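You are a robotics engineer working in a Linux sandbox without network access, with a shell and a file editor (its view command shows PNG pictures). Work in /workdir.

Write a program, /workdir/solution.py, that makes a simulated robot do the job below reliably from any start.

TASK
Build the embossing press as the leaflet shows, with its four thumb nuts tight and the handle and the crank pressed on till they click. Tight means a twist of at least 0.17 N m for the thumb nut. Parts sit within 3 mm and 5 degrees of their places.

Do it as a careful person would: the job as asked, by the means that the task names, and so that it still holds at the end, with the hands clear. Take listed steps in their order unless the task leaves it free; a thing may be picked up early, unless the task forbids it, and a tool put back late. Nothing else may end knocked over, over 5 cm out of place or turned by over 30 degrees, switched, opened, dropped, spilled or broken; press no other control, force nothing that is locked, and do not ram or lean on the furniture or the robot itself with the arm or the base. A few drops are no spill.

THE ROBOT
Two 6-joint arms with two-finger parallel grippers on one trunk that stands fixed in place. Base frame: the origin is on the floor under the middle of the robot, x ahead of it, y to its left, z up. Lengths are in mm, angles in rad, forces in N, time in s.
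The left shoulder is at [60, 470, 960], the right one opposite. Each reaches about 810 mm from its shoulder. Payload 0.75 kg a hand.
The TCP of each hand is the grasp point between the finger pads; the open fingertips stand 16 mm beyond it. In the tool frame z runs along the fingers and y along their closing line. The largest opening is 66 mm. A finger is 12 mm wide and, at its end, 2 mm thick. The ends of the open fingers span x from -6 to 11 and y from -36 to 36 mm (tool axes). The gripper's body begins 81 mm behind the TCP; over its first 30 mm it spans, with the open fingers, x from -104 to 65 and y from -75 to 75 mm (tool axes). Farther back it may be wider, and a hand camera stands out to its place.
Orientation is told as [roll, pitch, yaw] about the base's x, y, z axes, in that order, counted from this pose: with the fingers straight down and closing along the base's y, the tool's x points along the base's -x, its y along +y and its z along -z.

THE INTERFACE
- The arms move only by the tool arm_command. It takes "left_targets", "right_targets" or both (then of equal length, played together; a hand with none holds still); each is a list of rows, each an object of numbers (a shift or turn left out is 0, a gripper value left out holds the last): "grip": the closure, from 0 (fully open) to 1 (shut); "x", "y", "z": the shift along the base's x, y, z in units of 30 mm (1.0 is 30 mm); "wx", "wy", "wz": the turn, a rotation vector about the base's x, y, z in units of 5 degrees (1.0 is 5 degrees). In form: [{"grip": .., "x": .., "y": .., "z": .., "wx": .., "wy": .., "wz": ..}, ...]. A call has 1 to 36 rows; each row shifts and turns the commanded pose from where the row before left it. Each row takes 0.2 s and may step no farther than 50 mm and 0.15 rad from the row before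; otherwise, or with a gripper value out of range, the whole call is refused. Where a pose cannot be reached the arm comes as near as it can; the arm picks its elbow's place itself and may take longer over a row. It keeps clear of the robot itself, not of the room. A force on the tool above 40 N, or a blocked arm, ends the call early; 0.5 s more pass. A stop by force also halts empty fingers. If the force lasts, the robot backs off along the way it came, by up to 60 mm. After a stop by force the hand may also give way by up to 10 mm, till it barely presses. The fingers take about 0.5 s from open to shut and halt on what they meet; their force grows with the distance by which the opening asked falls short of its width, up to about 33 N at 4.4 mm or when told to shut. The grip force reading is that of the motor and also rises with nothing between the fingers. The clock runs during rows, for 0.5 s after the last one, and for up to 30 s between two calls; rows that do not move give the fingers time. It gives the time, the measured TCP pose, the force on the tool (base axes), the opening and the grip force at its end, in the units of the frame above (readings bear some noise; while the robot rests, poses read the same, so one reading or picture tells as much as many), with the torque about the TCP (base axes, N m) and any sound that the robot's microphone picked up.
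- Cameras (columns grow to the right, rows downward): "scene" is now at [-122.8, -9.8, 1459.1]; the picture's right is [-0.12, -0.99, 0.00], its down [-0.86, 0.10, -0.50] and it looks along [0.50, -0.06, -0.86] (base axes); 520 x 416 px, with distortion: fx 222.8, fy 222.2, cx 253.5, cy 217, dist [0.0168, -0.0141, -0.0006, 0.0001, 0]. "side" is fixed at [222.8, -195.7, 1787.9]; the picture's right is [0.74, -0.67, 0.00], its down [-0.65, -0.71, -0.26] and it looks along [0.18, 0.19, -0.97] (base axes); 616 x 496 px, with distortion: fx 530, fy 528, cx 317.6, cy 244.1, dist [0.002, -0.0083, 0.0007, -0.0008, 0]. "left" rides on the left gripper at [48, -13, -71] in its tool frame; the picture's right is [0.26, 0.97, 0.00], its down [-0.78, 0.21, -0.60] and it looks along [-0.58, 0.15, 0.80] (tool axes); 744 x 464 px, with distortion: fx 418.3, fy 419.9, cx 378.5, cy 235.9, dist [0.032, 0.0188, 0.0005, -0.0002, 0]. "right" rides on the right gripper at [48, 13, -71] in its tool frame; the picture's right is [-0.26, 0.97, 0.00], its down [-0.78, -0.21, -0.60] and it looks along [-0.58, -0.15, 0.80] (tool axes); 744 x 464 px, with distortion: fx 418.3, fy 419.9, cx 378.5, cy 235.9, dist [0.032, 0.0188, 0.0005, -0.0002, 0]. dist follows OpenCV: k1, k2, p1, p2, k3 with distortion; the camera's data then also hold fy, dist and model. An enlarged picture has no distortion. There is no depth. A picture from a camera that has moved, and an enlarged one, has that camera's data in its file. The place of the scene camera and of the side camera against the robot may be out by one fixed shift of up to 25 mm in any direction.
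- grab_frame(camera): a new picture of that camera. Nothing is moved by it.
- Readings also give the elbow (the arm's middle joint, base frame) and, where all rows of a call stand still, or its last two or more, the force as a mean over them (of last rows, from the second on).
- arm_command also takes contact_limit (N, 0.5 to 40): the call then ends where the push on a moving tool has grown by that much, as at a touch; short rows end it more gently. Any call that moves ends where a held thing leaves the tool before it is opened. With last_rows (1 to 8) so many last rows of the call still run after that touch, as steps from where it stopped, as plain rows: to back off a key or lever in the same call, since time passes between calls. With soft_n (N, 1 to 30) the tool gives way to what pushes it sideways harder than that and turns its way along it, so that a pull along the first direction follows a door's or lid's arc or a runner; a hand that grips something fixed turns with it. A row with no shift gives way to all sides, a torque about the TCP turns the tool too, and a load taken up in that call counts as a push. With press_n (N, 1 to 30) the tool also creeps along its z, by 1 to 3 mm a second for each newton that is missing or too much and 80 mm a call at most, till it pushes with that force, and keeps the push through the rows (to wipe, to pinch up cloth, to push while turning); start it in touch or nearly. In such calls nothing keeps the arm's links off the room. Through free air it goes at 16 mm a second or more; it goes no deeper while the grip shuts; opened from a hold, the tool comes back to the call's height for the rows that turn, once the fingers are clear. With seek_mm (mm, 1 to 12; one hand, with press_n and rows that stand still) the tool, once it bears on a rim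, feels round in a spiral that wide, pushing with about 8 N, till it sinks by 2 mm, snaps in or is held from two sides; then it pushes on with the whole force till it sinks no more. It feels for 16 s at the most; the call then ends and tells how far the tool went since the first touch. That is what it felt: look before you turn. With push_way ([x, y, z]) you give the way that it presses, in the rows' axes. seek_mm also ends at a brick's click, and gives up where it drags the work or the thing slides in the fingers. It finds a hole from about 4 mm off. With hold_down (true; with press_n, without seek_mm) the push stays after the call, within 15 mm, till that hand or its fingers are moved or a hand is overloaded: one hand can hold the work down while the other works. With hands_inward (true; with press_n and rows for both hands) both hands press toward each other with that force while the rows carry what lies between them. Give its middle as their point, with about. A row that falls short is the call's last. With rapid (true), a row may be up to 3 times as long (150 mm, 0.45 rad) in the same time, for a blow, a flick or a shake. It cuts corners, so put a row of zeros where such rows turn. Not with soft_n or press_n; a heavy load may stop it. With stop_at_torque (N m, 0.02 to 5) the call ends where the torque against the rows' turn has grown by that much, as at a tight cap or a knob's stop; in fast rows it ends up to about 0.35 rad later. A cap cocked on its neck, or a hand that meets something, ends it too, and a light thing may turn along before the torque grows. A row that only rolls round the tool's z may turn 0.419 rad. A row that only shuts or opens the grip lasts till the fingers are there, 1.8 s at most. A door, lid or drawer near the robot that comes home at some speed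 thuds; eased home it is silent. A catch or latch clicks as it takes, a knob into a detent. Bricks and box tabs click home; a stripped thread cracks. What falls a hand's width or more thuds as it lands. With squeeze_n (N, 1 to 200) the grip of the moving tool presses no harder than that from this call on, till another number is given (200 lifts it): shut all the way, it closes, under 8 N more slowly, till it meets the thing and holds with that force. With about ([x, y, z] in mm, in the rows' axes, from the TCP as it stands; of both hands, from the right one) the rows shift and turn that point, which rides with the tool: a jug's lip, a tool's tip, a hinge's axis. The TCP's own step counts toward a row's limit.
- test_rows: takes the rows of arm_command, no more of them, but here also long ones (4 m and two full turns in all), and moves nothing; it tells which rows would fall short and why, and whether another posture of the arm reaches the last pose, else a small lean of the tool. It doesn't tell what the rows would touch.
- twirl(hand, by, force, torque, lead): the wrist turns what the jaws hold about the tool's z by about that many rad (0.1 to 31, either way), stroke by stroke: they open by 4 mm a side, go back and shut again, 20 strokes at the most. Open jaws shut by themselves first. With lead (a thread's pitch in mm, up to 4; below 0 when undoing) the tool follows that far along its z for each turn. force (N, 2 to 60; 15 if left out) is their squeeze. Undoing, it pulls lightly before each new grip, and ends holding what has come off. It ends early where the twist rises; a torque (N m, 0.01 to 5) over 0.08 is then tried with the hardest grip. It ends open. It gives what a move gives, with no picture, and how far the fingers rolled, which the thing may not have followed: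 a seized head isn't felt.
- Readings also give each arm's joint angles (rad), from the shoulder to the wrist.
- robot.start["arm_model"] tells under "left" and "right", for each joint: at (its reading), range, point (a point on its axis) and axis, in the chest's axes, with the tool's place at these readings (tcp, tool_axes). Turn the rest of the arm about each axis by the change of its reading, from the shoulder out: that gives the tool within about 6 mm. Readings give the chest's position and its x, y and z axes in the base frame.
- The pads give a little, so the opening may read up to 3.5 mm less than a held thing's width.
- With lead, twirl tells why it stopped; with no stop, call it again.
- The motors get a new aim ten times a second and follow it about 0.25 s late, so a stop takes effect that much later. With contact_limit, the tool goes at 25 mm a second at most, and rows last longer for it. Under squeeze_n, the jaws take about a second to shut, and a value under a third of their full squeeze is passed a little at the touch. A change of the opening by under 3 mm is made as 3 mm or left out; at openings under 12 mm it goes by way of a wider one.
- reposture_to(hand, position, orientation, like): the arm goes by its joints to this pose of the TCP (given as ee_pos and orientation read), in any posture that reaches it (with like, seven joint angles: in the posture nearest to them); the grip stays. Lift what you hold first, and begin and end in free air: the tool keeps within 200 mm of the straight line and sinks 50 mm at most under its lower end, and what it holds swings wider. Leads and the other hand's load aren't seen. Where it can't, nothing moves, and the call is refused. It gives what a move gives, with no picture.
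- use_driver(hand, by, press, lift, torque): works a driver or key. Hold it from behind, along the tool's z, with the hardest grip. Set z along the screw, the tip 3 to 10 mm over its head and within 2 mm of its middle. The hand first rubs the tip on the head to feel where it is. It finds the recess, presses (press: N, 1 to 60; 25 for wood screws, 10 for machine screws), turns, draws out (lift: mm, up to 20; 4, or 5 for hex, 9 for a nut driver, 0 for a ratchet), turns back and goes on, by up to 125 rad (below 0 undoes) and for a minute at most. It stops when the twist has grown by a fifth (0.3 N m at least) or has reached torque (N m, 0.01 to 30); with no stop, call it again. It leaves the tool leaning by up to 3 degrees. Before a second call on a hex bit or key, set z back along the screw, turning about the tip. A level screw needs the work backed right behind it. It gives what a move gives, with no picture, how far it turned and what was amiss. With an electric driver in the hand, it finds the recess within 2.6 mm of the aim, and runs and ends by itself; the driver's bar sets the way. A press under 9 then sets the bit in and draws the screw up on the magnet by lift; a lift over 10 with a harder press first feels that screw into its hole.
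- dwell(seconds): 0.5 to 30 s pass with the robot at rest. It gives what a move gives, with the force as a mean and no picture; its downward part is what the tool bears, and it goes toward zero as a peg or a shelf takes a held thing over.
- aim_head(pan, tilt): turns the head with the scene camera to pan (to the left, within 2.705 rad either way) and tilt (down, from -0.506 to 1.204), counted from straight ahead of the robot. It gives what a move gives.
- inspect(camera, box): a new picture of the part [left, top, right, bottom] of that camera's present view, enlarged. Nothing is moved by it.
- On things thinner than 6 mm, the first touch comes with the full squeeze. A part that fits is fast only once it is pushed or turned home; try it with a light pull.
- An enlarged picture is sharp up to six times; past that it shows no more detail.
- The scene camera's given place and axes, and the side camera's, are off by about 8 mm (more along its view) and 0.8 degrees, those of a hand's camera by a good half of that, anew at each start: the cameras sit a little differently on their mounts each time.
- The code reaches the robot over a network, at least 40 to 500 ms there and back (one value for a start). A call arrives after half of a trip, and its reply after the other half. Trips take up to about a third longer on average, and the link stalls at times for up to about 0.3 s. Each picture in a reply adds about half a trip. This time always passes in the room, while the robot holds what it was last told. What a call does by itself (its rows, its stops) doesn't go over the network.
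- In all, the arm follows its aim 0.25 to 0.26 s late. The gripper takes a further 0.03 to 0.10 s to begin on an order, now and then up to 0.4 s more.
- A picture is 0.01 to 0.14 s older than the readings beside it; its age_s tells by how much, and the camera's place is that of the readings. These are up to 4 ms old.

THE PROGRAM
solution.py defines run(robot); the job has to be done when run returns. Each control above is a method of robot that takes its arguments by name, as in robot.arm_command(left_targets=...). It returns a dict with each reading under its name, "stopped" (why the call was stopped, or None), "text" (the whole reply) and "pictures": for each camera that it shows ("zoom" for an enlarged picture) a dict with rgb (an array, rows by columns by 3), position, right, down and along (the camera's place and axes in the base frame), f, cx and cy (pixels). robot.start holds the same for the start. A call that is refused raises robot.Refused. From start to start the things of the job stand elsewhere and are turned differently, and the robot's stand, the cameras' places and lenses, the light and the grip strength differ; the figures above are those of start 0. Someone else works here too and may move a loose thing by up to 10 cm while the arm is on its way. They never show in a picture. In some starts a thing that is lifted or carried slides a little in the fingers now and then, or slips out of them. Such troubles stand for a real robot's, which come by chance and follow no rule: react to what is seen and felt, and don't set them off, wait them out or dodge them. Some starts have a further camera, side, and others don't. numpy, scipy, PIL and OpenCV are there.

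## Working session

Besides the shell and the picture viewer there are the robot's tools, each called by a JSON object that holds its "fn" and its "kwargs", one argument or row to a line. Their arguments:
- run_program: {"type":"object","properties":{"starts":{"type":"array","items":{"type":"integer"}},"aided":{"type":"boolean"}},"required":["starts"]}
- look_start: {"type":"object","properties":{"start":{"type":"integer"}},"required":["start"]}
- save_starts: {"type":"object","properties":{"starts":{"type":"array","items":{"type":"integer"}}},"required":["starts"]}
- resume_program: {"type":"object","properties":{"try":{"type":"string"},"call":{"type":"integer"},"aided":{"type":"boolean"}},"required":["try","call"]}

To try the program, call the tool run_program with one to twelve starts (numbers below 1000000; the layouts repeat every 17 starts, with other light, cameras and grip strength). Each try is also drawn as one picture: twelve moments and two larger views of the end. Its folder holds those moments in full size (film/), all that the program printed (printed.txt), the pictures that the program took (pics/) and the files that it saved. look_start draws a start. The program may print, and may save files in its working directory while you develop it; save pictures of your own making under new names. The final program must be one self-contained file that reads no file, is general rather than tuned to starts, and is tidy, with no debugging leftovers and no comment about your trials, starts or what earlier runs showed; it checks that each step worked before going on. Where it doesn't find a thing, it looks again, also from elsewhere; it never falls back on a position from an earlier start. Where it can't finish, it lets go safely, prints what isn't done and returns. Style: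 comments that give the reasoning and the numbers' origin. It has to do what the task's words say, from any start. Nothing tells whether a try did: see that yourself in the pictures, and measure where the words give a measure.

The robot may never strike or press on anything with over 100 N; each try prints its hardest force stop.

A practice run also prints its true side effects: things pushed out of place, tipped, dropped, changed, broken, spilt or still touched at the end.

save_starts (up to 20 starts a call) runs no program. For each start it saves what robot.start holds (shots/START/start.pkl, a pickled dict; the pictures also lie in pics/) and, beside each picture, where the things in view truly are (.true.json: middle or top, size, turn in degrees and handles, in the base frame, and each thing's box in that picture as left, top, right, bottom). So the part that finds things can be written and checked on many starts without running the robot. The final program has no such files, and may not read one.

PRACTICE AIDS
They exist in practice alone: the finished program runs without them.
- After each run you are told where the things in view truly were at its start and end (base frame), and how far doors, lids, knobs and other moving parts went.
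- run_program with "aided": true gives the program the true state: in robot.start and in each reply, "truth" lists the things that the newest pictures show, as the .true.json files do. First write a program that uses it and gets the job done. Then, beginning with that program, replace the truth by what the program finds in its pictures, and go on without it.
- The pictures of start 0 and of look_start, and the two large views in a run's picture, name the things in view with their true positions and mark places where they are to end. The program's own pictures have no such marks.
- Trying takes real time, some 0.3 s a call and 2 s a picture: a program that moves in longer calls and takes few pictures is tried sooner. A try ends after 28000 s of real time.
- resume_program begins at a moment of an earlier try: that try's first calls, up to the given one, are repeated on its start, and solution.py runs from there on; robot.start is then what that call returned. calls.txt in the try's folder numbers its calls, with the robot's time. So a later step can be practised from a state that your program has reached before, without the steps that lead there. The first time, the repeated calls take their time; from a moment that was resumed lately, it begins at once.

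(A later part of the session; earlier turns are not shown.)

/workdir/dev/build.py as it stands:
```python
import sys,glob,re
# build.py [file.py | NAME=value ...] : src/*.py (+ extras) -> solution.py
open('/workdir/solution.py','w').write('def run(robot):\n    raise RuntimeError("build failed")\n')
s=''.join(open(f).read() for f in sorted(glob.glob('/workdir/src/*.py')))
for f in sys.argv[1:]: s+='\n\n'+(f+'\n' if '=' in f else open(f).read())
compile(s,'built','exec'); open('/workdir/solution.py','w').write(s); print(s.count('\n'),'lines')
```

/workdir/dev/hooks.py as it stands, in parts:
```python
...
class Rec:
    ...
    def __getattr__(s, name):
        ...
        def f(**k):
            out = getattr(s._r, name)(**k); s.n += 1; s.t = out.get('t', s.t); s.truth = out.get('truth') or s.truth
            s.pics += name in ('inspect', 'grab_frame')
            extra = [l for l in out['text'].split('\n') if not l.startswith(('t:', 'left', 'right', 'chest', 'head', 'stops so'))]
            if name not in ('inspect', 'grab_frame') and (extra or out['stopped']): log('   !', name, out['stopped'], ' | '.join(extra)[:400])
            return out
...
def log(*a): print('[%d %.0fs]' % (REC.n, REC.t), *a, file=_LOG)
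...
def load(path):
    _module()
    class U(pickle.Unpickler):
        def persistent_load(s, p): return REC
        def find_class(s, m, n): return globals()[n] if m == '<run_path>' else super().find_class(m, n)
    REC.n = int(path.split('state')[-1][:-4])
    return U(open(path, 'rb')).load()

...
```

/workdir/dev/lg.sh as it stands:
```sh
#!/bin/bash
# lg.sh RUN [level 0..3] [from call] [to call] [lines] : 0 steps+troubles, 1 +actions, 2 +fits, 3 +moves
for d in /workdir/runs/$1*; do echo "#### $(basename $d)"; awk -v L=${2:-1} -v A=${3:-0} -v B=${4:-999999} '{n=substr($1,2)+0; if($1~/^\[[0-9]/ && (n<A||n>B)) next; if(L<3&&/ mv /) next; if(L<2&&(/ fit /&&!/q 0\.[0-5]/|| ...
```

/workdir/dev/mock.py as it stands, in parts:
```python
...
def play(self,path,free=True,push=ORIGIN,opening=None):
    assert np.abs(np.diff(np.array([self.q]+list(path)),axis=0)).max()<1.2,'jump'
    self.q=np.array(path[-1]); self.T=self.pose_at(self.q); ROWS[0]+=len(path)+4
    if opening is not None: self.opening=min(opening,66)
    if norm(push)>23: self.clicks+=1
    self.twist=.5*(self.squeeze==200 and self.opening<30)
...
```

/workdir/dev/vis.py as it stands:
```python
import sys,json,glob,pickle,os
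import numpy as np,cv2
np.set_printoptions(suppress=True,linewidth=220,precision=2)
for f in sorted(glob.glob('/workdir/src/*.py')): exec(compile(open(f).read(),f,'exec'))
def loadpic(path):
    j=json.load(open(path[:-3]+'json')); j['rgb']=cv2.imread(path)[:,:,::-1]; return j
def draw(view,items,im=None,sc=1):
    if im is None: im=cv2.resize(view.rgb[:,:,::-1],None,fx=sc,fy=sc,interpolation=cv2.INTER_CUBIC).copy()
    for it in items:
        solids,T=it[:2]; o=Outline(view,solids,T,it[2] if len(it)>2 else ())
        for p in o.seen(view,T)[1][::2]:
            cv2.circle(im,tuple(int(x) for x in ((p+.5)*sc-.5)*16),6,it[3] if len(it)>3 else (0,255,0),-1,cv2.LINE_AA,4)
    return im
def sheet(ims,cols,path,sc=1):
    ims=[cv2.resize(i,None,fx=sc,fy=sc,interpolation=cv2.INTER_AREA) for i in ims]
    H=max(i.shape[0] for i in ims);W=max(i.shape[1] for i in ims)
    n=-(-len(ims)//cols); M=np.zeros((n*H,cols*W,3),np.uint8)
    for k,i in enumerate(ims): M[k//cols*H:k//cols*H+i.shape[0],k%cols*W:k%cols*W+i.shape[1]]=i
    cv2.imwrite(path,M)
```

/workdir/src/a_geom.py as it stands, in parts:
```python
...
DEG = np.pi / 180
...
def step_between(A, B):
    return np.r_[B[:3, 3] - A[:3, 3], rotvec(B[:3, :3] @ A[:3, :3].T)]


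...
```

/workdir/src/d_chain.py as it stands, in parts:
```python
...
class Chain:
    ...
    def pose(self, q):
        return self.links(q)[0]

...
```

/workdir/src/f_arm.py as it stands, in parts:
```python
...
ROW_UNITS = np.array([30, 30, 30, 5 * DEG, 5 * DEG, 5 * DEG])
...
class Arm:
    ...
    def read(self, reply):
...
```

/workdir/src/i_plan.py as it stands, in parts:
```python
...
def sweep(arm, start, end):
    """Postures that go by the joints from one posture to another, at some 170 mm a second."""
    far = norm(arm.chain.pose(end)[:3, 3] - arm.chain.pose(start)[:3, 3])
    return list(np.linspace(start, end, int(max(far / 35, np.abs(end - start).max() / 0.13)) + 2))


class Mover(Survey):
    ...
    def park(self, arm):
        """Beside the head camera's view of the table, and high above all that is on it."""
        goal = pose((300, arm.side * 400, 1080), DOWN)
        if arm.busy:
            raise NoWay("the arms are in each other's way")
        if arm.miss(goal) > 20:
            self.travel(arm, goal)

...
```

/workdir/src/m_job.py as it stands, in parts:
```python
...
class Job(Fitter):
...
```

```bash
cd /workdir && dev/lg.sh 039_start5 1 0 9999 90
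```

```text
#### 039_start5
[22 26s] lost [] base [387.3 -10.4 740] -7
[22 26s] == STEP 0 calibrate None cpu 28
[36 90s] == STEP 1 clear_bench None cpu 32
[36 90s] take block17 left lean 0 sw 0 at [457.3 95.8 754] room 8.7
[45 111s] shut want 23.2 F[5 -4 2] w22.7 miss [0.5 -0.3 0.3 -0.1 -0.2 0]
[47 113s] put_down left [460 165 746]
[52 126s] let_go left F[1 -1 7] w22.7
[58 132s] == STEP 2 set_base None cpu 36
[58 132s] drag [-57.5-38.8j 0.2 -1.j]
[58 132s] take base0 right lean 15 sw 0 at [387 -15.6 795] room 19.0
[66 148s] shut want 6.0 F[2 4 0] w5.4 miss [0.3 0.5 0.7 0.2 0.2 -0.3]
[72 161s] let_go right F[4 1 1] w5.4
[79 172s] fit r base q 0.37 n 593 d [2.2 -6.2 -0.7 -0.1 0.1 -4.1]
[79 172s] base [301.7 -45] -71
[79 172s] drag [11.7+122.7j 0.2 -1.j]
[79 172s] take base0 right lean 30 sw 0 at [298.8 -36.5 795] room 19.0
[85 185s] shut want 6.0 F[0 -2 7] w5.4 miss [-0.5 -0.1 -0.2 -0 0.1 0.1]
[91 198s] let_go right F[-6 -3 -1] w5.4
[98 207s] base [436.8 -45.9] -140
[98 207s] drag [43.9-45.9j 0.9 -0.3j]
[98 207s] take base0 right lean 0 sw 0 at [443.6 -40.1 795] room 19.0
[107 224s] shut want 6.0 F[0 -1 -0] w5.4 miss [-0.4 -0 0.5 0.1 0.2 0.3]
[113 230s] let_go right F[0 -1 -5] w5.8
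[120 243s] base [357.7 -32.6] -159
[120 243s] drag [-5.2-33.4j 0.8 +0.6j]
[120 243s] take base0 right lean 15 sw 0 at [366.1 -29.4 795] room 19.0
[126 253s] shut want 6.0 F[1 1 2] w5.4 miss [0.2 0.6 0.5 -0 -0 0.1]
[132 262s] let_go right F[-2 -6 -3] w5.8
[139 270s] base [323.2 14.8] -121
[139 270s] drag [-4 +99.8j 0.3 +0.9j]
[139 270s] take base0 right lean 0 sw 0 at [327.9 22.5 795] room 19.0
[145 285s] shut want 6.0 F[-1 -3 2] w5.4 miss [0.1 -0.1 0.3 -0.1 -0 0]
[151 296s] let_go right F[-8 -4 0] w3.8
[158 309s] fit r base q 0.47 n 580 d [4.7 10 1.5 0.2 -0.1 -12]
[158 309s] base [422.4 -17.2] -69
[158 309s] drag [-26.4-43.j 0.6 -0.8j]
[158 309s] take base0 right lean 0 sw 0 at [419.3 -8.8 795] room 19.0
[165 327s] shut want 6.0 F[-1 -1 0] w5.4 miss [0.7 0.2 -0.2 -0 -0 0]
[169 334s] ! arm_command stopped in row 5 (right hand): the held thing left the tool; the commanded pose is now the measured one stopped in row 5 (right hand): the held thing left the tool; 
[169 334s] !! TROUBLE stopped in row 5 (right hand): the held thing left the tool; the commanded pose is now the measured one @ set_base>drag>play>send>call
[171 335s] let_go right F[1 -1 -1] w0.0
[176 341s] drag [1.9-18.6j 0.9 -0.3j]
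[176 341s] take base0 right lean 0 sw 0 at [368.6 -0.2 795] room 19.0
[184 356s] shut want 6.0 F[4 4 0] w5.4 miss [-0.6 -0.9 -1.4 -0.4 0.1 -0.3]
[190 362s] let_go right F[5 3 0] w5.4
[197 370s] base [345.9 -12.8] -111
[197 370s] == STEP 3 mount frame cpu 62
[197 370s] take frame5 left lean 0 sw 0 at [547.6 356.6 776.5] room 19.0
[198 379s] OFF left q [13 41.7 65.8 -1.8 71.5 9.2] d [-0.3 1 -3.3 1.8 3.4 -0.9] F[2 0 2] w65.9
[207 388s] shut want 16.0 F[2 -2 -0] w15.4 miss [-0 0.1 -3.1 -0.3 -0 -0]
[209 390s] insert left lean 1
[212 406s] OFF left q [54.9 31 70.8 2.7 78 -150.4] d [0.7 0.3 -1 -2.9 0.3 1.6] F[1 0 0] w15.4
[215 410s] study True rel [4.6 -9.4 105.2] h 105.2 tilt 2.9 yaw -0.3 F[1 0 0] w15.4
[225 419s] study True rel [-0.8 -3 93.8] h 93.8 tilt 0.5 yaw -0.0 F[-2 2 -1] w15.4
[244 437s] study True rel [-0.2 1.1 -0.6] h -0.6 tilt 0.1 yaw -0.2 F[-4 6 17] w15.4
[244 437s] let_go left F[-4 6 17] w15.4
[251 444s] study True rel [-0.2 0.7 -0.2] h -0.2 tilt 0.1 yaw -0.2 F[1 -2 -2] w65.9
[251 444s] == STEP 4 mount frame cpu 68
[251 444s] take frame6 left lean 7 sw 0 at [543.9 297.6 776.5] room 19.0
[261 458s] shut want 16.0 F[-0 -1 0] w15.4 miss [-1.3 1 -1 0.3 0.4 -0.1]
[263 460s] insert left lean 7
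[265 469s] OFF left q [68.8 50 35.6 -6.8 89.2 -134.1] d [-0.6 3.6 -6.6 0.6 3.8 -2.3] F[-4 9 -3] w15.4
[268 473s] study True rel [1.8 -3.6 111.1] h 111.1 tilt 1.1 yaw 0.9 F[-4 9 -3] w15.4
[278 482s] study True rel [0 -5.3 94] h 94.0 tilt 0.1 yaw -0.2 F[-6 3 9] w15.4
[297 500s] study True rel [-0.3 0.9 -0.6] h -0.6 tilt 0.3 yaw -0.7 F[-6 2 17] w15.4
[297 500s] let_go left F[-6 2 17] w15.4
[304 508s] fit r base q 0.32 n 254 d [-0 0 -0 0 -0 -0]
[304 508s] study True rel [0.7 -0.3 -0.4] h -0.4 tilt 0.3 yaw -0.4 F[3 -4 -2] w65.9
[304 508s] == STEP 5 mount block cpu 71
[304 508s] take block17 left lean 7 sw 0 at [460.1 166.7 759.7] room 11.6
[314 526s] shut want 23.2 F[2 -1 0] w22.4 miss [-0.5 0.9 -7.1 -0.5 -0.4 -0.1]
[316 529s] insert left lean 7
[320 537s] study True rel [-1.1 -3.8 96.5] h 96.5 tilt 1.8 yaw -0.2 F[1 -0 1] w22.4
[320 537s] !! TROUBLE the block has slid in the fingers @ mount>insert
[323 542s] insert left lean 7
[327 545s] study True rel [-2.9 -1.5 98.9] h 98.9 tilt 0.5 yaw 0.2 F[1 -1 0] w22.4
[327 545s] !! TROUBLE the block has slid in the fingers @ mount>insert
[330 550s] insert left lean 7
[334 552s] study True rel [-1.7 -1.6 98.4] h 98.4 tilt 0.3 yaw 0.0 F[0 -0 0] w22.4
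[334 552s] !! TROUBLE the block has slid in the fingers @ mount>insert
[334 552s] == FAILED the block has slid in the fingers
[337 557s] put_down left [280 105 740]
[337 557s] LACK 3 left
[342 576s] let_go left F[0 1 12] w22.4
[349 587s] OFF left q [18.1 -22.3 108 -2.2 91.9 15.5] d [-0.8 2.9 -2.2 2.1 1.5 -1.2] F[2 -1 0] w65.6
```

```bash
cd /workdir && dev/lg.sh 039_start2 1 0 9999 60
```

```text
#### 039_start2
[59 140s] drag [-50.6+45.1j 0.5 +0.9j]
[59 140s] take base0 right lean 0 sw 0 at [362.5 -57 795] room 19.0
[69 161s] shut want 6.0 F[-2 -0 -1] w5.4 miss [-0.3 -0.3 0.4 -0.2 -0 0.2]
[75 172s] let_go right F[-6 -6 -1] w5.4
[82 183s] base [447.4 -71.1] -87
[82 183s] drag [11.8-74.9j 0.6 -0.8j]
[82 183s] take base0 right lean 0 sw 0 at [446.9 -62.2 795] room 19.0
[89 198s] shut want 6.0 F[4 4 -0] w5.4 miss [-0.2 -0.2 -0.5 -0 0.2 -0]
[95 209s] let_go right F[4 3 0] w5.4
[102 222s] base [358 -73.4] -130
[102 222s] == STEP 3 mount frame cpu 44
[102 222s] take frame6 left lean 0 sw 0 at [558.2 238.4 776.5] room 19.0
[109 238s] shut want 16.0 F[-2 1 0] w15.3 miss [-1 -0.4 -0.1 -0.1 0.3 0.1]
[111 240s] insert left lean 0
[116 254s] study True rel [3.3 -2.1 110.5] h 110.4 tilt 0.4 yaw -0.1 F[-3 3 -1] w15.3
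[126 265s] study True rel [0.6 1.1 106] h 106.0 tilt 0.7 yaw 0.0 F[-0 0 -3] w15.3
[143 291s] study True rel [-0 0.8 -0.7] h -0.7 tilt 0.1 yaw 0.1 F[2 -4 10] w15.3
[143 291s] let_go left F[2 -4 10] w15.3
[150 300s] study True rel [0.1 0.7 -0.5] h -0.5 tilt 0.1 yaw 0.1 F[-1 0 -2] w66.0
[150 300s] == STEP 4 mount frame cpu 49
[150 300s] take frame5 left lean 15 sw 0 at [554.2 296.4 776.5] room 19.0
[158 318s] shut want 16.0 F[2 0 0] w15.3 miss [0 0 0.1 0.2 -0.2 -0.1]
[160 320s] insert left lean 16
[164 329s] study True rel [1.7 -2.3 100] h 100.0 tilt 1.1 yaw -0.4 F[5 -11 -0] w15.3
[174 339s] study True rel [0.3 -0.5 97.9] h 97.9 tilt 0.3 yaw -0.0 F[0 -1 -0] w15.3
[187 356s] study True rel [0.8 0.4 72.5] h 72.5 tilt 0.2 yaw 0.3 F[-5 11 5] w15.3
[189 360s] Traceback (most recent call last):
 File "solution.py", line 2455, in run
 for doing in job.steps(): pass
 ~~~~~~~~~^^
 File "solution.py", line 2285, in steps
 frames = mounted(*on_base("frame", [(a * STUD_X, 0) for a in SIDES], PLATE_TOP, STUD_TOP))
 File "solution.py", line 2271, in mounted
 self.persist(self.mount, seat)
 ~~~~~~~~~~~~^^^^^^^^^^^^^^^^^^
 File "solution.py", line 2439, in _persist
 step(*a); break
 ~~~~^^^^
 File "solution.py", line 2103, in mount
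 self.insert(arm, seat, likes[goals.index(halt)])
 ~~~~~~~~~~~^^^^^^^^^^^^^^^^^^^^^^^^^^^^^^^^^^^^^
 File "solution.py", line 2397, in new
 r = old(self, *a, **k)
 File "solution.py", line 2057, in insert
 centre(height, 0.45)
 ~~~~~~^^^^^^^^^^^^^^
 File "solution.py", line 2042, in centre
 arm.slide(goal(height), pitch=5, free=height > seat.entry)
 ~~~~~~~~~^^^^^^^^^^^^^^^^^^^^^^^^^^^^^^^^^^^^^^^^^^^^^^^^^
 File "solution.py", line 1022, in slide
 self.play(path, **options)
 ~~~~~~~~~^^^^^^^^^^^^^^^^^
 File "solution.py", line 2398, in new
 if after: after(self, r, *a, **k)
 ~~~~~^^^^^^^^^^^^^^^^^^
 File "solution.py", line 2422, in _pl
 log(' mv', arm.name[0], len(path), 'free' * free, push if norm(push) else '', sd(step_between(arm.pose_at(path[-1]), arm.T)), fr(arm), 'tw %.2f' % arm.twist)
 ~~~~~~~^~~~~~
TypeError: can't multiply sequence by non-int of type 'numpy.bool'
```

```bash
cd /workdir && sed -i "s/'free' \* free/'free' * bool(free)/" dev/hooks.py && dev/lg.sh 039_start5 3 251 321 100
```

```text
#### 039_start5
[251 444s] fit r frame q 0.89 n 304 d [0.5 -0.1 -0.1 0 -0.2 -0.1]
[251 444s] fit l base q 0.79 n 220 d [0.4 0.1 0.7 -0 -0 -0.1]
[251 444s] fit l frame q 0.80 n 94 d [0.2 0.1 -0.4 -0 0.2 -0.1]
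[251 444s] study True rel [-0.2 0.7 -0.2] h -0.2 tilt 0.1 yaw -0.2 F[1 -2 -2] w65.9
[251 444s] == STEP 4 mount frame cpu 68
[251 444s] take frame6 left lean 7 sw 0 at [543.9 297.6 776.5] room 19.0
[252 448s] mv l 14 free [1.7 3.1 -1.3 0.1 0.1 -0.1] F[1 -0 2] w65.9 tw 0.02
[253 448s] fit l frame q 0.89 n 105 d [-1.3 -1.5 3 -0.1 -0.2 0.1]
[254 450s] mv l 4 free [0.4 1.3 -2.4 0 0.2 -0.1] F[1 -1 2] w30.1 tw 0.03
[255 452s] mv l 7 free [-1.3 -0.4 -2.5 -0.1 0.6 -0.2] F[-3 1 0] w30.1 tw -0.01
[256 453s] mv l 1 free [1.3 0.2 -0.1 0 -0.2 -0.2] F[4 -2 -2] w30.1 tw 0.05
[257 454s] mv l 1 free [-0.8 -0.7 -0.9 -0.2 0.3 0.1] F[2 -2 -1] w30.1 tw 0.00
[258 455s] mv l 1 free [-0.6 0.4 -0.8 0.2 0.2 0.1] F[3 -1 -2] w30.1 tw 0.01
[259 456s] mv l 1 free [0.8 -1.3 -0.6 -0.4 -0.2 -0.1] F[1 -1 -3] w30.1 tw -0.04
[260 456s] mv l 1 free [-0.9 0.5 -0.9 0 0.4 0.1] F[1 -1 -2] w30.1 tw 0.02
[261 458s] shut want 16.0 F[-0 -1 0] w15.4 miss [-1.3 1 -1 0.3 0.4 -0.1]
[262 460s] mv l 7 [-1.1 0.8 -1.4 0.1 0.2 -0] F[0 -0 -5] w15.4 tw -0.02
[263 460s] fit l frame q 0.92 n 120 d [-1.3 0.1 0.3 -0.6 0.3 -0.6]
[263 460s] insert left lean 7
[264 464s] mv r 15 free [-2.3 -0.4 2.4 0.3 -0.1 -0.3] F[4 0 1] w65.9 tw -0.00
[265 469s] mv l 21 free [-5.5 1.8 2.3 -0.9 -0.8 1.2] F[-4 9 -3] w15.4 tw 0.03
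[265 469s] OFF left q [68.8 50 35.6 -6.8 89.2 -134.1] d [-0.6 3.6 -6.6 0.6 3.8 -2.3] F[-4 9 -3] w15.4
[266 473s] mv r 13 free [0.6 -1.2 -5 -0.8 0.1 0.2] F[0 0 2] w65.9 tw -0.00
[268 473s] fit r base q 0.78 n 373 d [-1 0.7 -0.4 0 0.1 0.1]
[268 473s] fit r frame q 0.91 n 316 d [1.5 -1 -0.2 0.1 -0 -0.4]
[268 473s] fit l base q 0.94 n 92 d [0.4 1.7 -0.1 0.2 0 0.3]
[268 473s] fit l frame q 0.94 n 119 d [-0.1 -0.1 -0.1 0.1 0 0.1]
[268 473s] study True rel [1.8 -3.6 111.1] h 111.1 tilt 1.1 yaw 0.9 F[-4 9 -3] w15.4
[269 475s] mv l 3 free [-4.9 0.9 -4.6 0.1 -0.4 -0.5] F[-3 5 11] w15.4 tw 0.01
[270 476s] mv l 2 free [-4.7 1.2 -4.6 -0.1 -0.1 -0.7] F[-4 9 8] w15.4 tw 0.03
[271 477s] mv l 2 free [-4.6 1.1 -4.7 -0 -0 -0.7] F[-4 8 8] w15.4 tw -0.05
[272 478s] mv l 2 free [-4.6 1 -4.7 0 0.1 -0.6] F[-6 8 8] w15.4 tw 0.02
[273 479s] mv l 2 free [-4.5 0.9 -4.7 -0 -0 -0.6] F[-2 -2 13] w15.4 tw 0.02
[274 480s] mv l 2 free [-4.4 0.8 -4.5 -0 -0 -0.8] F[-4 1 12] w15.4 tw -0.00
[275 481s] mv l 2 free [-4.3 1 -4.5 -0.2 0.1 -0.7] F[-3 1 11] w15.4 tw 0.01
[276 482s] mv l 2 free [-4.3 1.3 -4.5 -0.4 0.1 -0.3] F[-6 3 9] w15.4 tw 0.02
[278 482s] fit r base q 0.80 n 343 d [0.1 -0.1 -0 -0 0 -0]
[278 482s] fit r frame q 0.92 n 312 d [0.4 1.5 0.2 0.2 0.1 -0.1]
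[278 482s] fit l base q 0.93 n 91 d [0.7 0.8 -0.1 0.1 -0 0.1]
[278 482s] fit l frame q 0.91 n 127 d [0 0.1 -0.1 0.4 -0.2 0.3]
[278 482s] study True rel [0 -5.3 94] h 94.0 tilt 0.1 yaw -0.2 F[-6 3 9] w15.4
[279 484s] mv l 2 free [-4 1.6 -4.1 -0.3 -0.2 -0.5] F[-3 2 12] w15.4 tw -0.01
[280 485s] mv l 2 free [-3.5 1.5 -4.3 -0.2 -0.2 -0.8] F[-7 7 7] w15.4 tw -0.03
[281 486s] mv l 2 free [-3.2 1.7 -4.5 -0.3 -0 -0.9] F[-4 2 12] w15.4 tw -0.04
[282 487s] mv l 2 free [-2.2 1.4 -4.4 -0.4 -0.1 -0.4] F[-6 6 7] w15.4 tw -0.04
[283 488s] mv l 2 free [-2.1 1.5 -4.4 -0.4 -0.1 -0.1] F[-2 -4 9] w15.4 tw 0.01
[284 489s] mv l 2 free [-2.1 1.6 -4.4 -0.4 -0.1 -0.2] F[-6 6 7] w15.4 tw 0.00
[285 490s] mv l 2 free [-0.4 2 -4.4 -0.3 -0.1 -0.2] F[-4 1 12] w15.4 tw 0.01
[286 490s] mv l 1 free [-0.4 2 -4.4 -0.3 -0.1 -0.2] F[-5 2 11] w15.4 tw -0.01
[287 492s] mv l 3 [0 1.5 -9.2 -0 -0 -0.2] F[-1 -6 2] w15.4 tw -0.06
[288 493s] mv l 2 [0.8 1.2 -3.7 -0.3 -0.1 -0.3] F[-2 -4 9] w15.4 tw -0.03
[289 494s] mv l 4 [1.7 0.7 -7.4 -0.5 -0.1 -0.3] F[-1 -5 2] w15.4 tw -0.05
[290 495s] mv l 2 [1 0.8 -7.6 -0.3 -0.1 -0.3] F[-1 -5 2] w15.4 tw -0.04
[291 496s] mv l 2 [0.5 0.7 -9 -0.1 0 -0.2] F[-1 -5 2] w15.4 tw -0.06
[292 497s] mv l 2 [0.3 0.8 -8.9 -0.1 0 -0.6] F[-0 -5 2] w15.4 tw 0.01
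[293 498s] mv l 2 [0 0.9 -9.6 -0.1 0 -0.8] F[-3 -4 2] w15.4 tw 0.00
[294 499s] mv l 2 [0.2 0.7 -4.9 -0.3 -0.1 -0.8] F[-2 -3 11] w15.4 tw 0.04
[295 500s] mv l 2 [0.3 0.5 2 -0.4 -0.2 -0.8] F[-6 2 17] w15.4 tw -0.01
[297 500s] fit r base q 0.78 n 198 d [0.6 0.5 -0 0 0 0]
[297 500s] fit r base q 0.80 n 199 d [0.8 0.9 0 0 0 -0.1]
[297 500s] fit r frame q 0.92 n 256 d [1 0.6 0.3 0.2 0.2 -0]
[297 500s] fit l base q 0.71 n 108 d [-0.3 -0.1 0.4 -0.1 -0 -0.2]
[297 500s] fit l frame q 0.85 n 122 d [-0.3 -0 0.2 -0 -0.1 0.1]
[297 500s] study True rel [-0.3 0.9 -0.6] h -0.6 tilt 0.3 yaw -0.7 F[-6 2 17] w15.4
[297 500s] let_go left F[-6 2 17] w15.4
[298 502s] mv l 1 [-0.1 0.1 0 -0.1 -0 -0] F[-2 -5 13] w15.4 tw 0.09
[300 506s] mv l 5 [2.9 4.8 -18.5 0.8 0.4 -0.3] F[2 -10 -4] w23.0 tw -0.00
[301 507s] mv l 5 free [11.1 11.1 -19.1 1.8 0.4 0.6] F[1 -2 -3] w22.7 tw 0.02
[304 508s] fit r base q 0.32 n 254 d [-0 0 -0 0 -0 -0]
[304 508s] fit r base q 0.72 n 292 d [-2.4 6.5 -0 0 0 -3.2]
[304 508s] fit r frame q 0.94 n 316 d [-0.8 -0.8 -0.3 -0.1 -0.3 -0.8]
[304 508s] fit l base q 0.81 n 123 d [0.1 -0.3 0.7 -0.1 -0 0.1]
[304 508s] fit l frame q 0.87 n 174 d [0.2 0.1 -0.3 -0.2 0.2 0.4]
[304 508s] study True rel [0.7 -0.3 -0.4] h -0.4 tilt 0.3 yaw -0.4 F[3 -4 -2] w65.9
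[304 508s] == STEP 5 mount block cpu 71
[304 508s] take block17 left lean 7 sw 0 at [460.1 166.7 759.7] room 11.6
[305 518s] mv l 22 free [5.4 10.7 -8 1.2 -1.1 0.4] F[-0 -2 2] w65.9 tw 0.03
[306 518s] fit l block q 0.98 n 153 d [0.7 1.9 -2.2 0.2 0.2 0.1]
[307 519s] mv l 4 free [3 1.6 -6.1 -0.5 -1.1 0.1] F[0 -0 2] w37.1 tw 0.02
[308 521s] mv l 6 free [-2.4 3.5 -13.4 -0.1 -0.1 -0.2] F[-3 3 1] w37.1 tw 0.01
[309 522s] mv l 2 free [-1.8 3 -10.5 -0.1 -0.2 -0.2] F[-1 0 -3] w37.1 tw -0.02
[310 523s] mv l 1 free [-2.4 1.6 -9 -0 -0.2 -0.2] F[-0 1 -4] w37.1 tw 0.01
[311 524s] mv l 1 free [-0.9 0.4 -7 -0.5 -0.4 -0.3] F[2 -1 -2] w37.1 tw -0.03
[312 524s] mv l 1 free [-0.5 0.9 -7.1 -0.5 -0.4 0.1] F[4 -3 -3] w37.1 tw -0.01
[313 525s] mv l 1 free [-0.5 0.9 -7.1 -0.5 -0.4 -0.1] F[3 -2 -2] w37.1 tw 0.04
[314 526s] shut want 23.2 F[2 -1 0] w22.4 miss [-0.5 0.9 -7.1 -0.5 -0.4 -0.1]
[315 529s] mv l 7 [-2.5 2.8 -9.6 -0 -0.1 0.1] F[0 1 -4] w22.4 tw -0.02
[316 529s] fit l block q 0.94 n 202 d [-0.2 0.3 -0.9 0.5 -0.1 0.1]
[316 529s] insert left lean 7
[317 534s] mv l 23 free [-2.3 1.5 -5.5 -0.4 1.7 -0.2] F[1 -0 1] w22.4 tw 0.00
[318 537s] mv r 8 free [-0.4 -1 0.4 0.2 -0 -0.1] F[-0 -4 1] w65.9 tw -0.05
[320 537s] fit r base q 0.79 n 130 d [-0.3 -0.9 -0 -0.1 0 -0.1]
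[320 537s] fit r frame q 0.92 n 295 d [0.2 -0.2 -0.2 -0 -0.1 -0.1]
[320 537s] fit r block q 0.92 n 161 d [-0.4 0.7 0 0.3 0.1 -0.2]
[320 537s] fit l base q 0.77 n 171 d [-0 -0.1 0.8 -0.1 0.1 0.1]
[320 537s] fit l frame q 0.85 n 65 d [-0.2 -0.2 0.1 0 -0 -0]
[320 537s] fit l block q 0.90 n 200 d [0.1 0 -0.2 -0 -0 0.1]
[320 537s] study True rel [-1.1 -3.8 96.5] h 96.5 tilt 1.8 yaw -0.2 F[1 -0 1] w22.4
[320 537s] !! TROUBLE the block has slid in the fingers @ mount>insert
[321 539s] mv l 1 [2.3 1.7 -2 -0.3 0.3 -0] F[2 -4 -1] w22.4 tw 0.00
```

```bash
cd /workdir && cat > /tmp/e1.py <<'E'
def run(robot):
    robot=Rec(robot); J=Job(robot)
    for arm in J.arms: J.park(arm)
    arm=J.arms[0]
    def test(q):
        T=arm.chain.pose(np.array(q)*DEG); st=step_between(arm.aim,T)
        r=robot.test_rows(**{arm.name+'_targets':[dict(zip(("x", "y", "z", "wx", "wy", "wz"), (st / ROW_UNITS).tolist()))]})
        log(q,T[:3,3],r['text'][:600].replace('\n',' / '))
    for q0 in (0,69):
        for e in (40,34,30,26,22,18,14):
            test([q0,53,e,-6,90,-100*(q0>0)])
    test([69,53.6,29,-6,93,-136])
    for e in (40,34,30,26,22,18):
        q=np.array([20,30,e,0,80,0])*DEG
        arm.play(sweep(arm,arm.q,q)); log('went',e,arm.q/DEG,arm.bias*1000)
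    log(arm.reply['text'])
E
python dev/build.py dev/hooks.py /tmp/e1.py
```

```text
2478 lines
```

{"fn": "run_program", "kwargs": {
  "starts": [5]
}}

```text
start 5: the program ran to its end; ended at 17 s after 25 calls; force stops 0; side effects: none; picture: runs/040_start5/film.png
truly, at the start (base frame, mm): press base middle [394.0, -17.0, 795.0], turned -8.0 degrees; side frame middle [550.0, 349.0, 782.0], turned -91.0 degrees; side frame middle [549.0, 291.0, 782.0], turned -91.0 degrees; bronze bearing block middle [464.0, 352.0, 760.0], turned -91.0 degrees; bronze bearing block middle [462.0, 290.0, 760.0], turned -91.0 degrees; bronze bearing block middle [451.0, 225.0, 760.0], turned -146.0 degrees; bronze bearing block middle [465.0, 93.0, 754.0], turned -102.0 degrees; pressure pad middle [394.0, 343.0, 751.0], turned -162.0 degrees; pressure pad middle [397.0, 292.0, 751.0], turned -91.0 degrees; plain steel roller middle [579.0, -353.0, 762.0], turned -1.0 degrees; ribbed brass roller middle [523.0, -343.0, 762.0], turned -1.0 degrees; feed plate middle [350.0, -284.0, 766.0], turned -91.0 degrees; feed plate middle [308.0, -407.0, 764.0], turned 57.0 degrees; gear guard middle [547.0, 227.0, 784.0], turned -91.0 degrees; top bridge middle [443.0, -346.0, 759.0], turned -91.0 degrees; thumb nut middle [336.0, 355.0, 753.0], turned -91.0 degrees
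truly, at the end (base frame, mm): press base middle [394.0, -17.0, 795.0], turned -8.0 degrees; side frame middle [550.0, 349.0, 782.0], turned -91.0 degrees; side frame middle [549.0, 291.0, 782.0], turned -91.0 degrees; bronze bearing block middle [464.0, 352.0, 760.0], turned -91.0 degrees; bronze bearing block middle [462.0, 290.0, 760.0], turned -91.0 degrees; bronze bearing block middle [451.0, 225.0, 760.0], turned -146.0 degrees; bronze bearing block middle [465.0, 93.0, 754.0], turned -102.0 degrees; pressure pad middle [394.0, 343.0, 751.0], turned -162.0 degrees; pressure pad middle [397.0, 292.0, 751.0], turned -91.0 degrees; plain steel roller middle [579.0, -353.0, 762.0], turned -1.0 degrees; ribbed brass roller middle [523.0, -343.0, 762.0], turned -1.0 degrees; feed plate middle [350.0, -284.0, 766.0], turned -91.0 degrees; feed plate middle [308.0, -407.0, 764.0], turned 57.0 degrees; gear guard middle [547.0, 227.0, 784.0], turned -91.0 degrees; top bridge middle [443.0, -346.0, 759.0], turned -91.0 degrees; thumb nut middle [336.0, 355.0, 753.0], turned -91.0 degrees
```

```bash
cd /workdir && grep -v ' ! ' runs/040_start5/log.txt | cut -c1-420 | sed 's/  */ /g'
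```

```text
[3 4s] mv l 8 free [-0. 0.3 1.8 -0.2 -0.5 0.1] F[ 2. -2. 1.] w65.9 tw -0.00
[4 7s] mv r 14 free [-1.5 0.1 2.8 0.1 -0.5 -0.1] F[3. 0. 2.] w65.9 tw 0.01
[5 7s] [0, 53, 40, -6, 90, 0] [624.7 490.9 879. ] every row is in reach
[6 7s] [0, 53, 34, -6, 90, 0] [645.5 490.9 910.4] every row is in reach
[7 7s] [0, 53, 30, -6, 90, 0] [657.5 490.9 932.4] every row is in reach
[8 7s] [0, 53, 26, -6, 90, 0] [667.9 490.9 955.3] every row is in reach
[9 7s] [0, 53, 22, -6, 90, 0] [676.7 490.9 978.8] every row is in reach
[10 7s] [0, 53, 18, -6, 90, 0] [ 683.8 490.9 1002.9] every row is in reach
[11 7s] [0, 53, 14, -6, 90, 0] [ 689.3 490.9 1027.4] every row is in reach
[12 7s] [69, 53, 40, -6, 90, -100] [281.8 -49.6 879. ] every row is in reach
[13 7s] [69, 53, 34, -6, 90, -100] [289.3 -69.1 910.4] every row is in reach
[14 7s] [69, 53, 30, -6, 90, -100] [293.6 -80.2 932.4] every row is in reach
[15 7s] [69, 53, 26, -6, 90, -100] [297.3 -90. 955.3] every row is in reach
[16 7s] [69, 53, 22, -6, 90, -100] [300.4 -98.2 978.8] every row is in reach
[17 7s] [69, 53, 18, -6, 90, -100] [ 303. -104.8 1002.9] every row is in reach
[18 7s] [69, 53, 14, -6, 90, -100] [ 305. -109.9 1027.4] every row is in reach
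[19 7s] [69, 53.6, 29, -6, 93, -136] [290.7 -72.8 930.7] left hand would fall short: row 1 (row 1: joint 6 at its end (1 is at the shoulder); short by 136.0 mm and 0.75 rad; another posture of the arm reaches the last pose)
[20 12s] mv l 11 free [-0.4 -0.3 -4.2 0.1 0.5 -0.2] F[-7. 3. -4.] w65.9 tw -0.04
[20 12s] went 40 [20. 30.1 40.6 0.2 79.9 -0.2] [ 2.4 4.2 -7. -0.8 3. 3. ]
[21 13s] mv l 3 free [-0.3 -0.5 -2.9 0.1 0.5 0.3] F[-0. 1. -3.] w65.9 tw 0.05
[21 13s] went 34 [20.1 30.1 34.2 -0.2 80.1 0.4] [ 2.2 3.6 -9.1 2.2 1.9 -1. ]
[22 14s] mv l 2 free [-1. -2. 1.3 -0.1 -0. -0.3] F[-0. 0. -2.] w65.9 tw -0.00
[22 14s] went 30 [20.2 30.1 29.6 0.1 80.3 -0. ] [ 0.4 2.6 -5.5 1. -0.4 -0.8]
[23 15s] mv l 2 free [-0.1 0. -1.1 0.1 -0. -0.1] F[ 3. -1. 0.] w65.9 tw 0.01
[23 15s] went 26 [20. 29.6 27. -0.1 79.5 -0.1] [ 0.2 5.7 -13. 1.4 3.7 -0.7]
[24 16s] mv l 2 free [-0.2 -0.5 -0.4 -0. 0.2 -0. ] F[0. 0. 0.] w65.9 tw 0.04
[24 16s] went 22 [20. 30.3 21.5 0.1 80.4 0. ] [ 0.2 3.4 -8.8 1.2 0.6 -1.1]
[25 17s] mv l 2 free [-4.4 1.7 14.5 -0.6 -1.8 -0.1] F[-0. 0. -2.] w65.9 tw 0.00
[25 17s] went 18 [20. 29.7 16.1 0.1 80.2 -0.1] [ 0.3 5.3 5.1 1. -1.1 -0.6]
[25 17s] t: 17.4
left_ee_pos: [603.3, 272.4, 1278.7]
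left_orientation: [0.001, -0.932, -0.351]
left_ft_force: [-0.5, 0.2, -1.5]
left_wrist_torque: [-0.01, -0.02, 0.0]
left_gripper_width: 65.9
left_gripper_force: 0.2
left_joint angles: [0.349, 0.529, 0.0, 0.271, -0.002, 1.41, -0.002]
left_elbow: [251.1, 400.9, 1189.1]
right_ee_pos: [298.4, -400.0, 1082.9]
right_orientation: [0.002, -0.009, -0.001]
right_ft_force: [4.4, 1.2, 1.0]
right_wrist_torque: [-0.01, -0.15, 0.0]
right_gripper_width: 65.9
right_gripper_force: 0.0
right_joint angles: [0.286, -0.368, 0.0, 1.869, 0.0, 1.634, 0.286]
right_elbow: [10.0, -484.9, 1261.0]
left joints allow a turn about the tool's z of: [2.967, -2.967]
chest position: [0.1, 0.0, 960.0]
chest axes: [[1.0, 0.0, -0.0001], [0.0, 1.0, 0.0], [0.0001, 0.0, 1.0]]
head pan, tilt: [-0.134, 1.035]
```

```bash
cd /workdir && sed -i "s/('t:', 'left', 'right', 'chest', 'head', 'stops so')/('t:', 'left_', 'right_', 'left joints allow', 'right joints allow', 'chest', 'head', 'stops so')/" dev/hooks.py && python dev/build.py dev/hooks.py STOP=5 MAXSET=0 "RESUME='/workdir/runs/039_start5/state197.pkl'"
```

```text
2469 lines
```

{"fn": "resume_program", "kwargs": {
  "try": "039_start5",
  "call": 197
}}

```text
start 5: the program ran to its end; ended at 504 s after 103 calls; force stops 0; side effects: none; picture: runs/041_start5/film.png
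truly, at the start (base frame, mm): press base middle [394.0, -17.0, 795.0], turned -8.0 degrees; side frame middle [550.0, 349.0, 782.0], turned -91.0 degrees; side frame middle [549.0, 291.0, 782.0], turned -91.0 degrees; bronze bearing block middle [464.0, 352.0, 760.0], turned -91.0 degrees; bronze bearing block middle [462.0, 290.0, 760.0], turned -91.0 degrees; bronze bearing block middle [451.0, 225.0, 760.0], turned -146.0 degrees; bronze bearing block middle [465.0, 93.0, 754.0], turned -102.0 degrees; pressure pad middle [394.0, 343.0, 751.0], turned -162.0 degrees; pressure pad middle [397.0, 292.0, 751.0], turned -91.0 degrees; plain steel roller middle [579.0, -353.0, 762.0], turned -1.0 degrees; ribbed brass roller middle [523.0, -343.0, 762.0], turned -1.0 degrees; feed plate middle [350.0, -284.0, 766.0], turned -91.0 degrees; feed plate middle [308.0, -407.0, 764.0], turned 57.0 degrees; gear guard middle [547.0, 227.0, 784.0], turned -91.0 degrees; top bridge middle [443.0, -346.0, 759.0], turned -91.0 degrees; thumb nut middle [336.0, 355.0, 753.0], turned -91.0 degrees
truly, at the end (base frame, mm): press base middle [355.0, -4.0, 795.0], turned -114.0 degrees; side frame middle [378.0, 47.0, 792.0], turned 66.0 degrees; side frame middle [324.0, -72.0, 792.0], turned -114.0 degrees; bronze bearing block middle [463.0, 353.0, 760.0], turned -91.0 degrees; bronze bearing block middle [461.0, 291.0, 760.0], turned -91.0 degrees; bronze bearing block middle [450.0, 225.0, 760.0], turned -146.0 degrees; bronze bearing block middle [466.0, 164.0, 760.0], turned 180.0 degrees; pressure pad middle [392.0, 343.0, 751.0], turned -161.0 degrees; pressure pad middle [395.0, 292.0, 751.0], turned -91.0 degrees; plain steel roller middle [579.0, -353.0, 762.0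], turned -1.0 degrees; ribbed brass roller middle [523.0, -343.0, 762.0], turned -1.0 degrees; feed plate middle [350.0, -284.0, 766.0], turned -91.0 degrees; feed plate middle [308.0, -407.0, 764.0], turned 57.0 degrees; gear guard middle [546.0, 227.0, 784.0], turned -91.0 degrees; top bridge middle [443.0, -346.0, 759.0], turned -91.0 degrees; thumb nut middle [335.0, 355.0, 753.0], turned -91.0 degrees
```

```bash
cd /workdir && grep -E ' ! |OFF' runs/041_start5/log.txt | cut -c1-420 | sed 's/  */ /g' | head; grep ' mv l' runs/041_start5/log.txt | sed 's/  */ /g' | cut -c1-70 | awk 'NR%2==0' | head -40
```

```text
[198 377s] OFF left q [12.9 41.8 65.7 -1.5 71.7 9.3] d [-0.2 0.9 -3.2 1.5 3.2 -0.9] F[ 0. -0. 2.] w65.9
[212 403s] OFF left q [ 54.7 31.1 70.8 3.3 78.1 -150.7] d [ 0.5 0.2 -0.9 -2.8 0.2 1.6] F[ 0. -2. 2.] w15.4
[261 465s] OFF left q [ 68.4 49. 38.2 -6.1 87.5 -135.3] d [-0.5 2.6 -5.2 0.4 2.4 -1.8] F[ 4. -10. 0.] w15.4
[200 379s] mv l 4 free [-0.8 1.9 -6.1 1.6 -0.4 -0.2] F[-4. 1. 2.] w29.
[202 381s] mv l 1 free [-0.9 0. -2.7 -0.1 -0.1 0. ] F[-3. 2. -0.] w29.
[204 383s] mv l 1 free [-0.4 0.1 -2.2 -0.2 -0.2 0.2] F[-3. 1. -2.] w29
[206 384s] mv l 1 free [ 0.4 1. -2.2 -0. -0.2 -0.1] F[ 1. 1. -1.] w29.
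[212 403s] mv l 31 free [-5.8 0. -3.2 -1.1 2.5 -0.5] F[ 0. -2. 2.] w15
[217 411s] mv l 3 free [-2.8 0.7 -4.5 0.1 0.7 -0.4] F[-5. 6. -1.] w15.
[219 413s] mv l 2 free [ 0.8 2.3 -4.2 0.3 0.3 0.4] F[ 5. -7. -2.] w15.
[221 415s] mv l 1 free [ 0. 1.6 -4.5 0.3 0.3 0.1] F[ 2. -4. -3.] w15.4
[223 416s] mv l 1 free [-0.4 1.4 -2.2 0.2 0. 0.2] F[ 0. -0. -2.] w15.4
[227 419s] mv l 1 free [-1.7 1.7 -3.1 0.3 0.4 0. ] F[-3. 5. -2.] w15.4
[229 420s] mv l 1 free [-0.9 1.5 -2.4 -0. 0.5 -0.1] F[-1. 1. -2.] w15.
[231 422s] mv l 1 free [-0.5 0.5 -2.5 -0. -0. -0.2] F[ 2. -3. -1.] w15
[233 424s] mv l 1 free [-0.3 1.2 -2.5 0.2 -0. -0.1] F[-1. 2. -2.] w15.
[235 426s] mv l 4 [ 0. 1.6 -3.4 0.1 0.1 0. ] F[ 1. -2. 2.] w15.4 tw -0
[237 429s] mv l 4 [-0.1 1.4 -4.1 0.3 0.3 -0. ] F[ 0. -0. 1.] w15.4 tw 
[239 432s] mv l 4 [-0.3 1.5 -4.4 0.2 0. -0.1] F[-0. -1. 1.] w15.4 tw -
[241 435s] mv l 4 [-0.7 1.3 -4.3 0.4 0.2 -0.1] F[0. 2. 3.] w15.4 tw -0
[245 438s] mv l 1 [ 0. 0.1 0. -0.1 0. 0.1] F[-2. 3. 9.] w15.4 tw -0.00
[248 442s] mv l 4 free [-1. 1.4 -5.6 0.3 0.3 -0.2] F[ 1. -0. -2.] w22.
[254 450s] mv l 4 free [ 0.7 1.4 -2.1 0. 0. -0.3] F[ 1. -1. 2.] w30.1 
[256 452s] mv l 1 free [-0. -0.5 -0. -0.2 0. -0.1] F[-0. 1. 1.] w30.1 
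[261 465s] mv l 22 free [-5.8 4.1 -1.3 0.1 -0.2 1. ] F[ 4. -10. 0.] w1
[266 472s] mv l 2 free [-4.1 1.3 -4.1 -0.4 -0.3 -0.7] F[ 1. -5. 14.] w
[268 474s] mv l 2 free [-3.9 1.3 -4.1 -0.2 -0.1 -0.4] F[-4. 7. 7.] w15
[270 476s] mv l 2 free [-3.7 1.1 -4.1 -0.1 0.1 -0.5] F[-4. 2. 12.] w15
[272 478s] mv l 2 free [-3.7 1.1 -4.1 -0.1 -0. -0.7] F[-3. 1. 14.] w15
[276 481s] mv l 2 free [-2.7 1.2 -4.2 -0.4 -0.1 -0.2] F[-5. 6. 6.] w15
[278 483s] mv l 2 free [-2.4 1.2 -4.3 -0.4 -0.2 -0.3] F[-4. 3. 10.] w1
[280 485s] mv l 2 free [-2.3 1.2 -4.3 -0.3 -0.1 -0.3] F[-5. 5. 9.] w15
[282 486s] mv l 1 free [-1.9 1.4 -4.3 -0.2 -0.1 -0.7] F[-6. 7. 7.] w15
[284 489s] mv l 2 [ 0.3 1.6 -9.3 0.1 0.1 -0. ] F[-1. -4. 2.] w15.4 tw 
[286 491s] mv l 1 [ 0.7 1.3 -9.8 -0.1 0.2 -0.3] F[ 0. -5. 2.] w15.4 tw
[288 493s] mv l 2 [ 0.3 1.1 -10.9 -0.1 0.2 -0.4] F[-3. -2. 1.] w15.4 t
[290 494s] mv l 1 [-0. 1.3 -4.3 -0. 0.1 -0.3] F[-4. 2. 8.] w15.4 tw -0
[294 497s] mv l 1 [ 0. 0.1 -0.1 -0.4 -0.2 0. ] F[-2. -3. 14.] w15.4 tw
[297 502s] mv l 5 free [ 7.9 10.1 -19.2 1.8 0.5 0.6] F[ 1. -3. -2.] w2
```

```bash
cd /workdir && grep ' mv l' runs/039_start5/log.txt | sed 's/  */ /g' | cut -c1-90 | head -32; sed -n 1,6p runs/039_start5/calls.txt; cat > /tmp/ld.py <<'E'
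import os,sys,glob
os.chdir('/tmp')
exec(open('/workdir/dev/vis.py').read()); exec(open('/workdir/dev/hooks.py').read())
class B: start={}; Refused=Exception
Rec(B)
E
python - <<'E'
exec(open('/tmp/ld.py').read())
for r in ('039_start5','039_start2'):
  for f in sorted(glob.glob('/workdir/runs/%s/state*.pkl'%r),key=lambda f:int(f.split('state')[-1][:-4])):
    J=load(f); print(f[-12:],[ (a.aligned,(a.bias*1000).round(0)) for a in J.arms])
E
```

```text
[3 5s] mv l 10 free [-0.1 2. 1.2 -0.3 -0.2 0.2] F[ 3. -3. 2.] w65.9 tw 0.01
[9 13s] mv l 10 free [-0.3 -1.1 2.5 -0. -0.1 -0.4] F[ 3. -1. 2.] w65.9 tw -0.00
[23 55s] mv l 13 free [-1.9 -1.2 0.4 -0. -0.2 -0.1] F[-3. 5. 0.] w65.9 tw -0.01
[25 60s] mv l 14 free [ 2. 2.2 -3.7 0.5 0.3 0.3] F[ 5. -4. -1.] w65.9 tw -0.04
[27 66s] mv l 23 free [-0.7 0.3 1.5 -0.1 -0.1 -0.4] F[-4. 9. -2.] w65.9 tw 0.00
[29 70s] mv l 16 free [ 0.7 0.5 1.9 -0.2 -0.5 0.2] F[ 3. -1. 2.] w65.9 tw 0.01
[38 103s] mv l 25 free [-0.8 -0. -2.6 0.2 0.1 0. ] F[-6. 5. 0.] w65.9 tw 0.01
[40 105s] mv l 4 free [-0.9 -0.6 -0.7 -0.1 0.1 0.2] F[-6. 5. 1.] w37.1 tw -0.03
[41 107s] mv l 8 free [-2.3 1.7 -2.1 0.5 0.3 -0.1] F[-2. 2. 2.] w37.1 tw 0.01
[42 108s] mv l 1 free [ 0.2 -1.1 0.5 -0.2 -0.2 -0.2] F[-5. 5. 1.] w37.1 tw 0.00
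[43 109s] mv l 1 free [-0.9 -0.1 0.6 0.3 0.2 0.1] F[-3. 2. 1.] w37.1 tw -0.05
[44 109s] mv l 1 free [ 0.4 -0.2 0.3 -0. -0.1 0. ] F[ 2. -1. -1.] w37.1 tw -0.01
[46 113s] mv l 7 [-0.2 0.3 -4.8 0.2 0.2 -0. ] F[ 1. -1. -4.] w22.7 tw -0.02
[49 123s] mv l 42 free [-0.5 -0.1 -0.7 0.1 0.3 -0. ] F[ 1. -1. 0.] w22.7 tw 0.02
[51 124s] mv l 2 free [ 0. -0.4 -0. -0.1 0.2 -0.2] F[ 0. -0. 1.] w22.7 tw -0.01
[52 126s] mv l 4 [ 0.9 -0.3 1.7 -0.3 -0.2 -0.2] F[ 1. -1. 7.] w22.7 tw -0.03
[53 127s] mv l 1 [-0.1 -0. 0.1 0. 0.1 -0. ] F[ 0. -1. 2.] w22.7 tw 0.02
[55 130s] mv l 5 [ 1.5 -1. 0.2 -0.2 -0.3 -0.1] F[ 2. -1. -3.] w29.8 tw 0.03
[56 131s] mv l 3 free [ 0.2 -0.1 -0.7 -0.1 -0. -0.1] F[-1. -1. -2.] w29.8 tw -0.01
[170 334s] mv l 1 [ 0.8 0.3 0.8 -0. -0.2 0.1] F[ 1. -1. 2.] w65.9 tw 0.02
[198 379s] mv l 22 free [-2.2 3.6 -7.5 1.4 -1.4 -0. ] F[2. 0. 2.] w65.9 tw 0.02
[200 381s] mv l 4 free [ 2.9 1.6 -1.8 1.2 -1.3 0.1] F[ 2. -0. 1.] w29.8 tw -0.00
[201 383s] mv l 6 free [-2.7 0. -7.8 0.5 0.1 -0.2] F[-1. 1. 2.] w29.8 tw -0.05
[202 384s] mv l 1 free [-1. 0.2 -3.9 0.1 0. -0.3] F[-1. -0. -2.] w29.8 tw 0.00
[203 384s] mv l 1 free [-0.4 -0.6 -3. -0.2 -0. -0. ] F[-2. 0. -2.] w29.8 tw -0.04
[204 385s] mv l 1 free [-0.3 -0.5 -3. -0.1 -0. 0.1] F[ 2. -1. -1.] w29.8 tw 0.02
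[205 386s] mv l 1 free [-0. 1.1 -3.1 0.4 -0.2 0.1] F[ 0. -1. -2.] w29.8 tw 0.01
[206 387s] mv l 1 free [-0. 0.2 -3.1 0.1 -0.1 0.1] F[ 2. -1. -3.] w29.8 tw -0.02
[208 390s] mv l 7 [-2.4 1.3 -7.6 0.1 0.3 0.1] F[ 2. -1. -4.] w15.4 tw 0.01
[212 406s] mv l 31 free [-5.1 0.3 -2. -1.3 2.5 -0.3] F[1. 0. 0.] w15.4 tw -0.01
[216 412s] mv l 3 free [-3.4 -1.3 -3.1 -1.6 2. -0. ] F[-0. 2. -0.] w15.4 tw -0.02
[217 413s] mv l 2 free [-1.9 0.7 -4.4 -0.3 0.7 -0.1] F[-3. 3. 0.] w15.4 tw -0.01
1 0.8 s reposture_to
2 1.7 s reposture_to
3 4.9 s arm_command
4 5.9 s arm_command
5 6.0 s inspect
6 7.7 s arm_command
/state22.pkl [(True, array([ 0.,  4.,  5., -1., -2.,  1.])), (True, array([-0.,  6.,  3., -0., -4., -1.]))]
/state36.pkl [(True, array([ 3.,  7.,  2., -1.,  1.,  4.])), (True, array([-2.,  7., -2.,  1.,  2.,  1.]))]
/state58.pkl [(True, array([-0.,  0.,  0., -4., -2.,  2.])), (True, array([-2.,  7., -2.,  1.,  2.,  1.]))]
state197.pkl [(True, array([-0.,  0.,  0., -4., -2.,  2.])), (True, array([ 1., -0.,  2.,  2., -4.,  1.]))]
state251.pkl [(True, array([  7.,   5., -30., -25.,  30.,  14.])), (True, array([-4., -1.,  3.,  2., -0.,  1.]))]
state304.pkl [(True, array([-13.,  21., -30., -27.,  30.,   1.])), (True, array([ 2., -2., -1., -3.,  2.,  3.]))]
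state334.pkl [(True, array([  4.,   8., -30., -21.,  30.,   9.])), (True, array([ 2.,  1., -6.,  1.,  3., -3.]))]
/state22.pkl [(True, array([-3.,  6., -3.,  0.,  1.,  2.])), (True, array([-1.,  9., -6.,  7.,  4., -2.]))]
/state36.pkl [(True, array([ -4.,   4.,   9.,  -1., -11.,  -2.])), (True, array([ 8.,  7., -0., -1., -3., 10.]))]
state102.pkl [(True, array([ -4.,   4.,   9.,  -1., -11.,  -2.])), (True, array([-3.,  1., -0.,  3., -2., -7.]))]
state150.pkl [(True, array([-0.,  4., -9.,  0.,  5., -3.])), (True, array([-4.,  5., -5.,  2.,  3., -1.]))]
```

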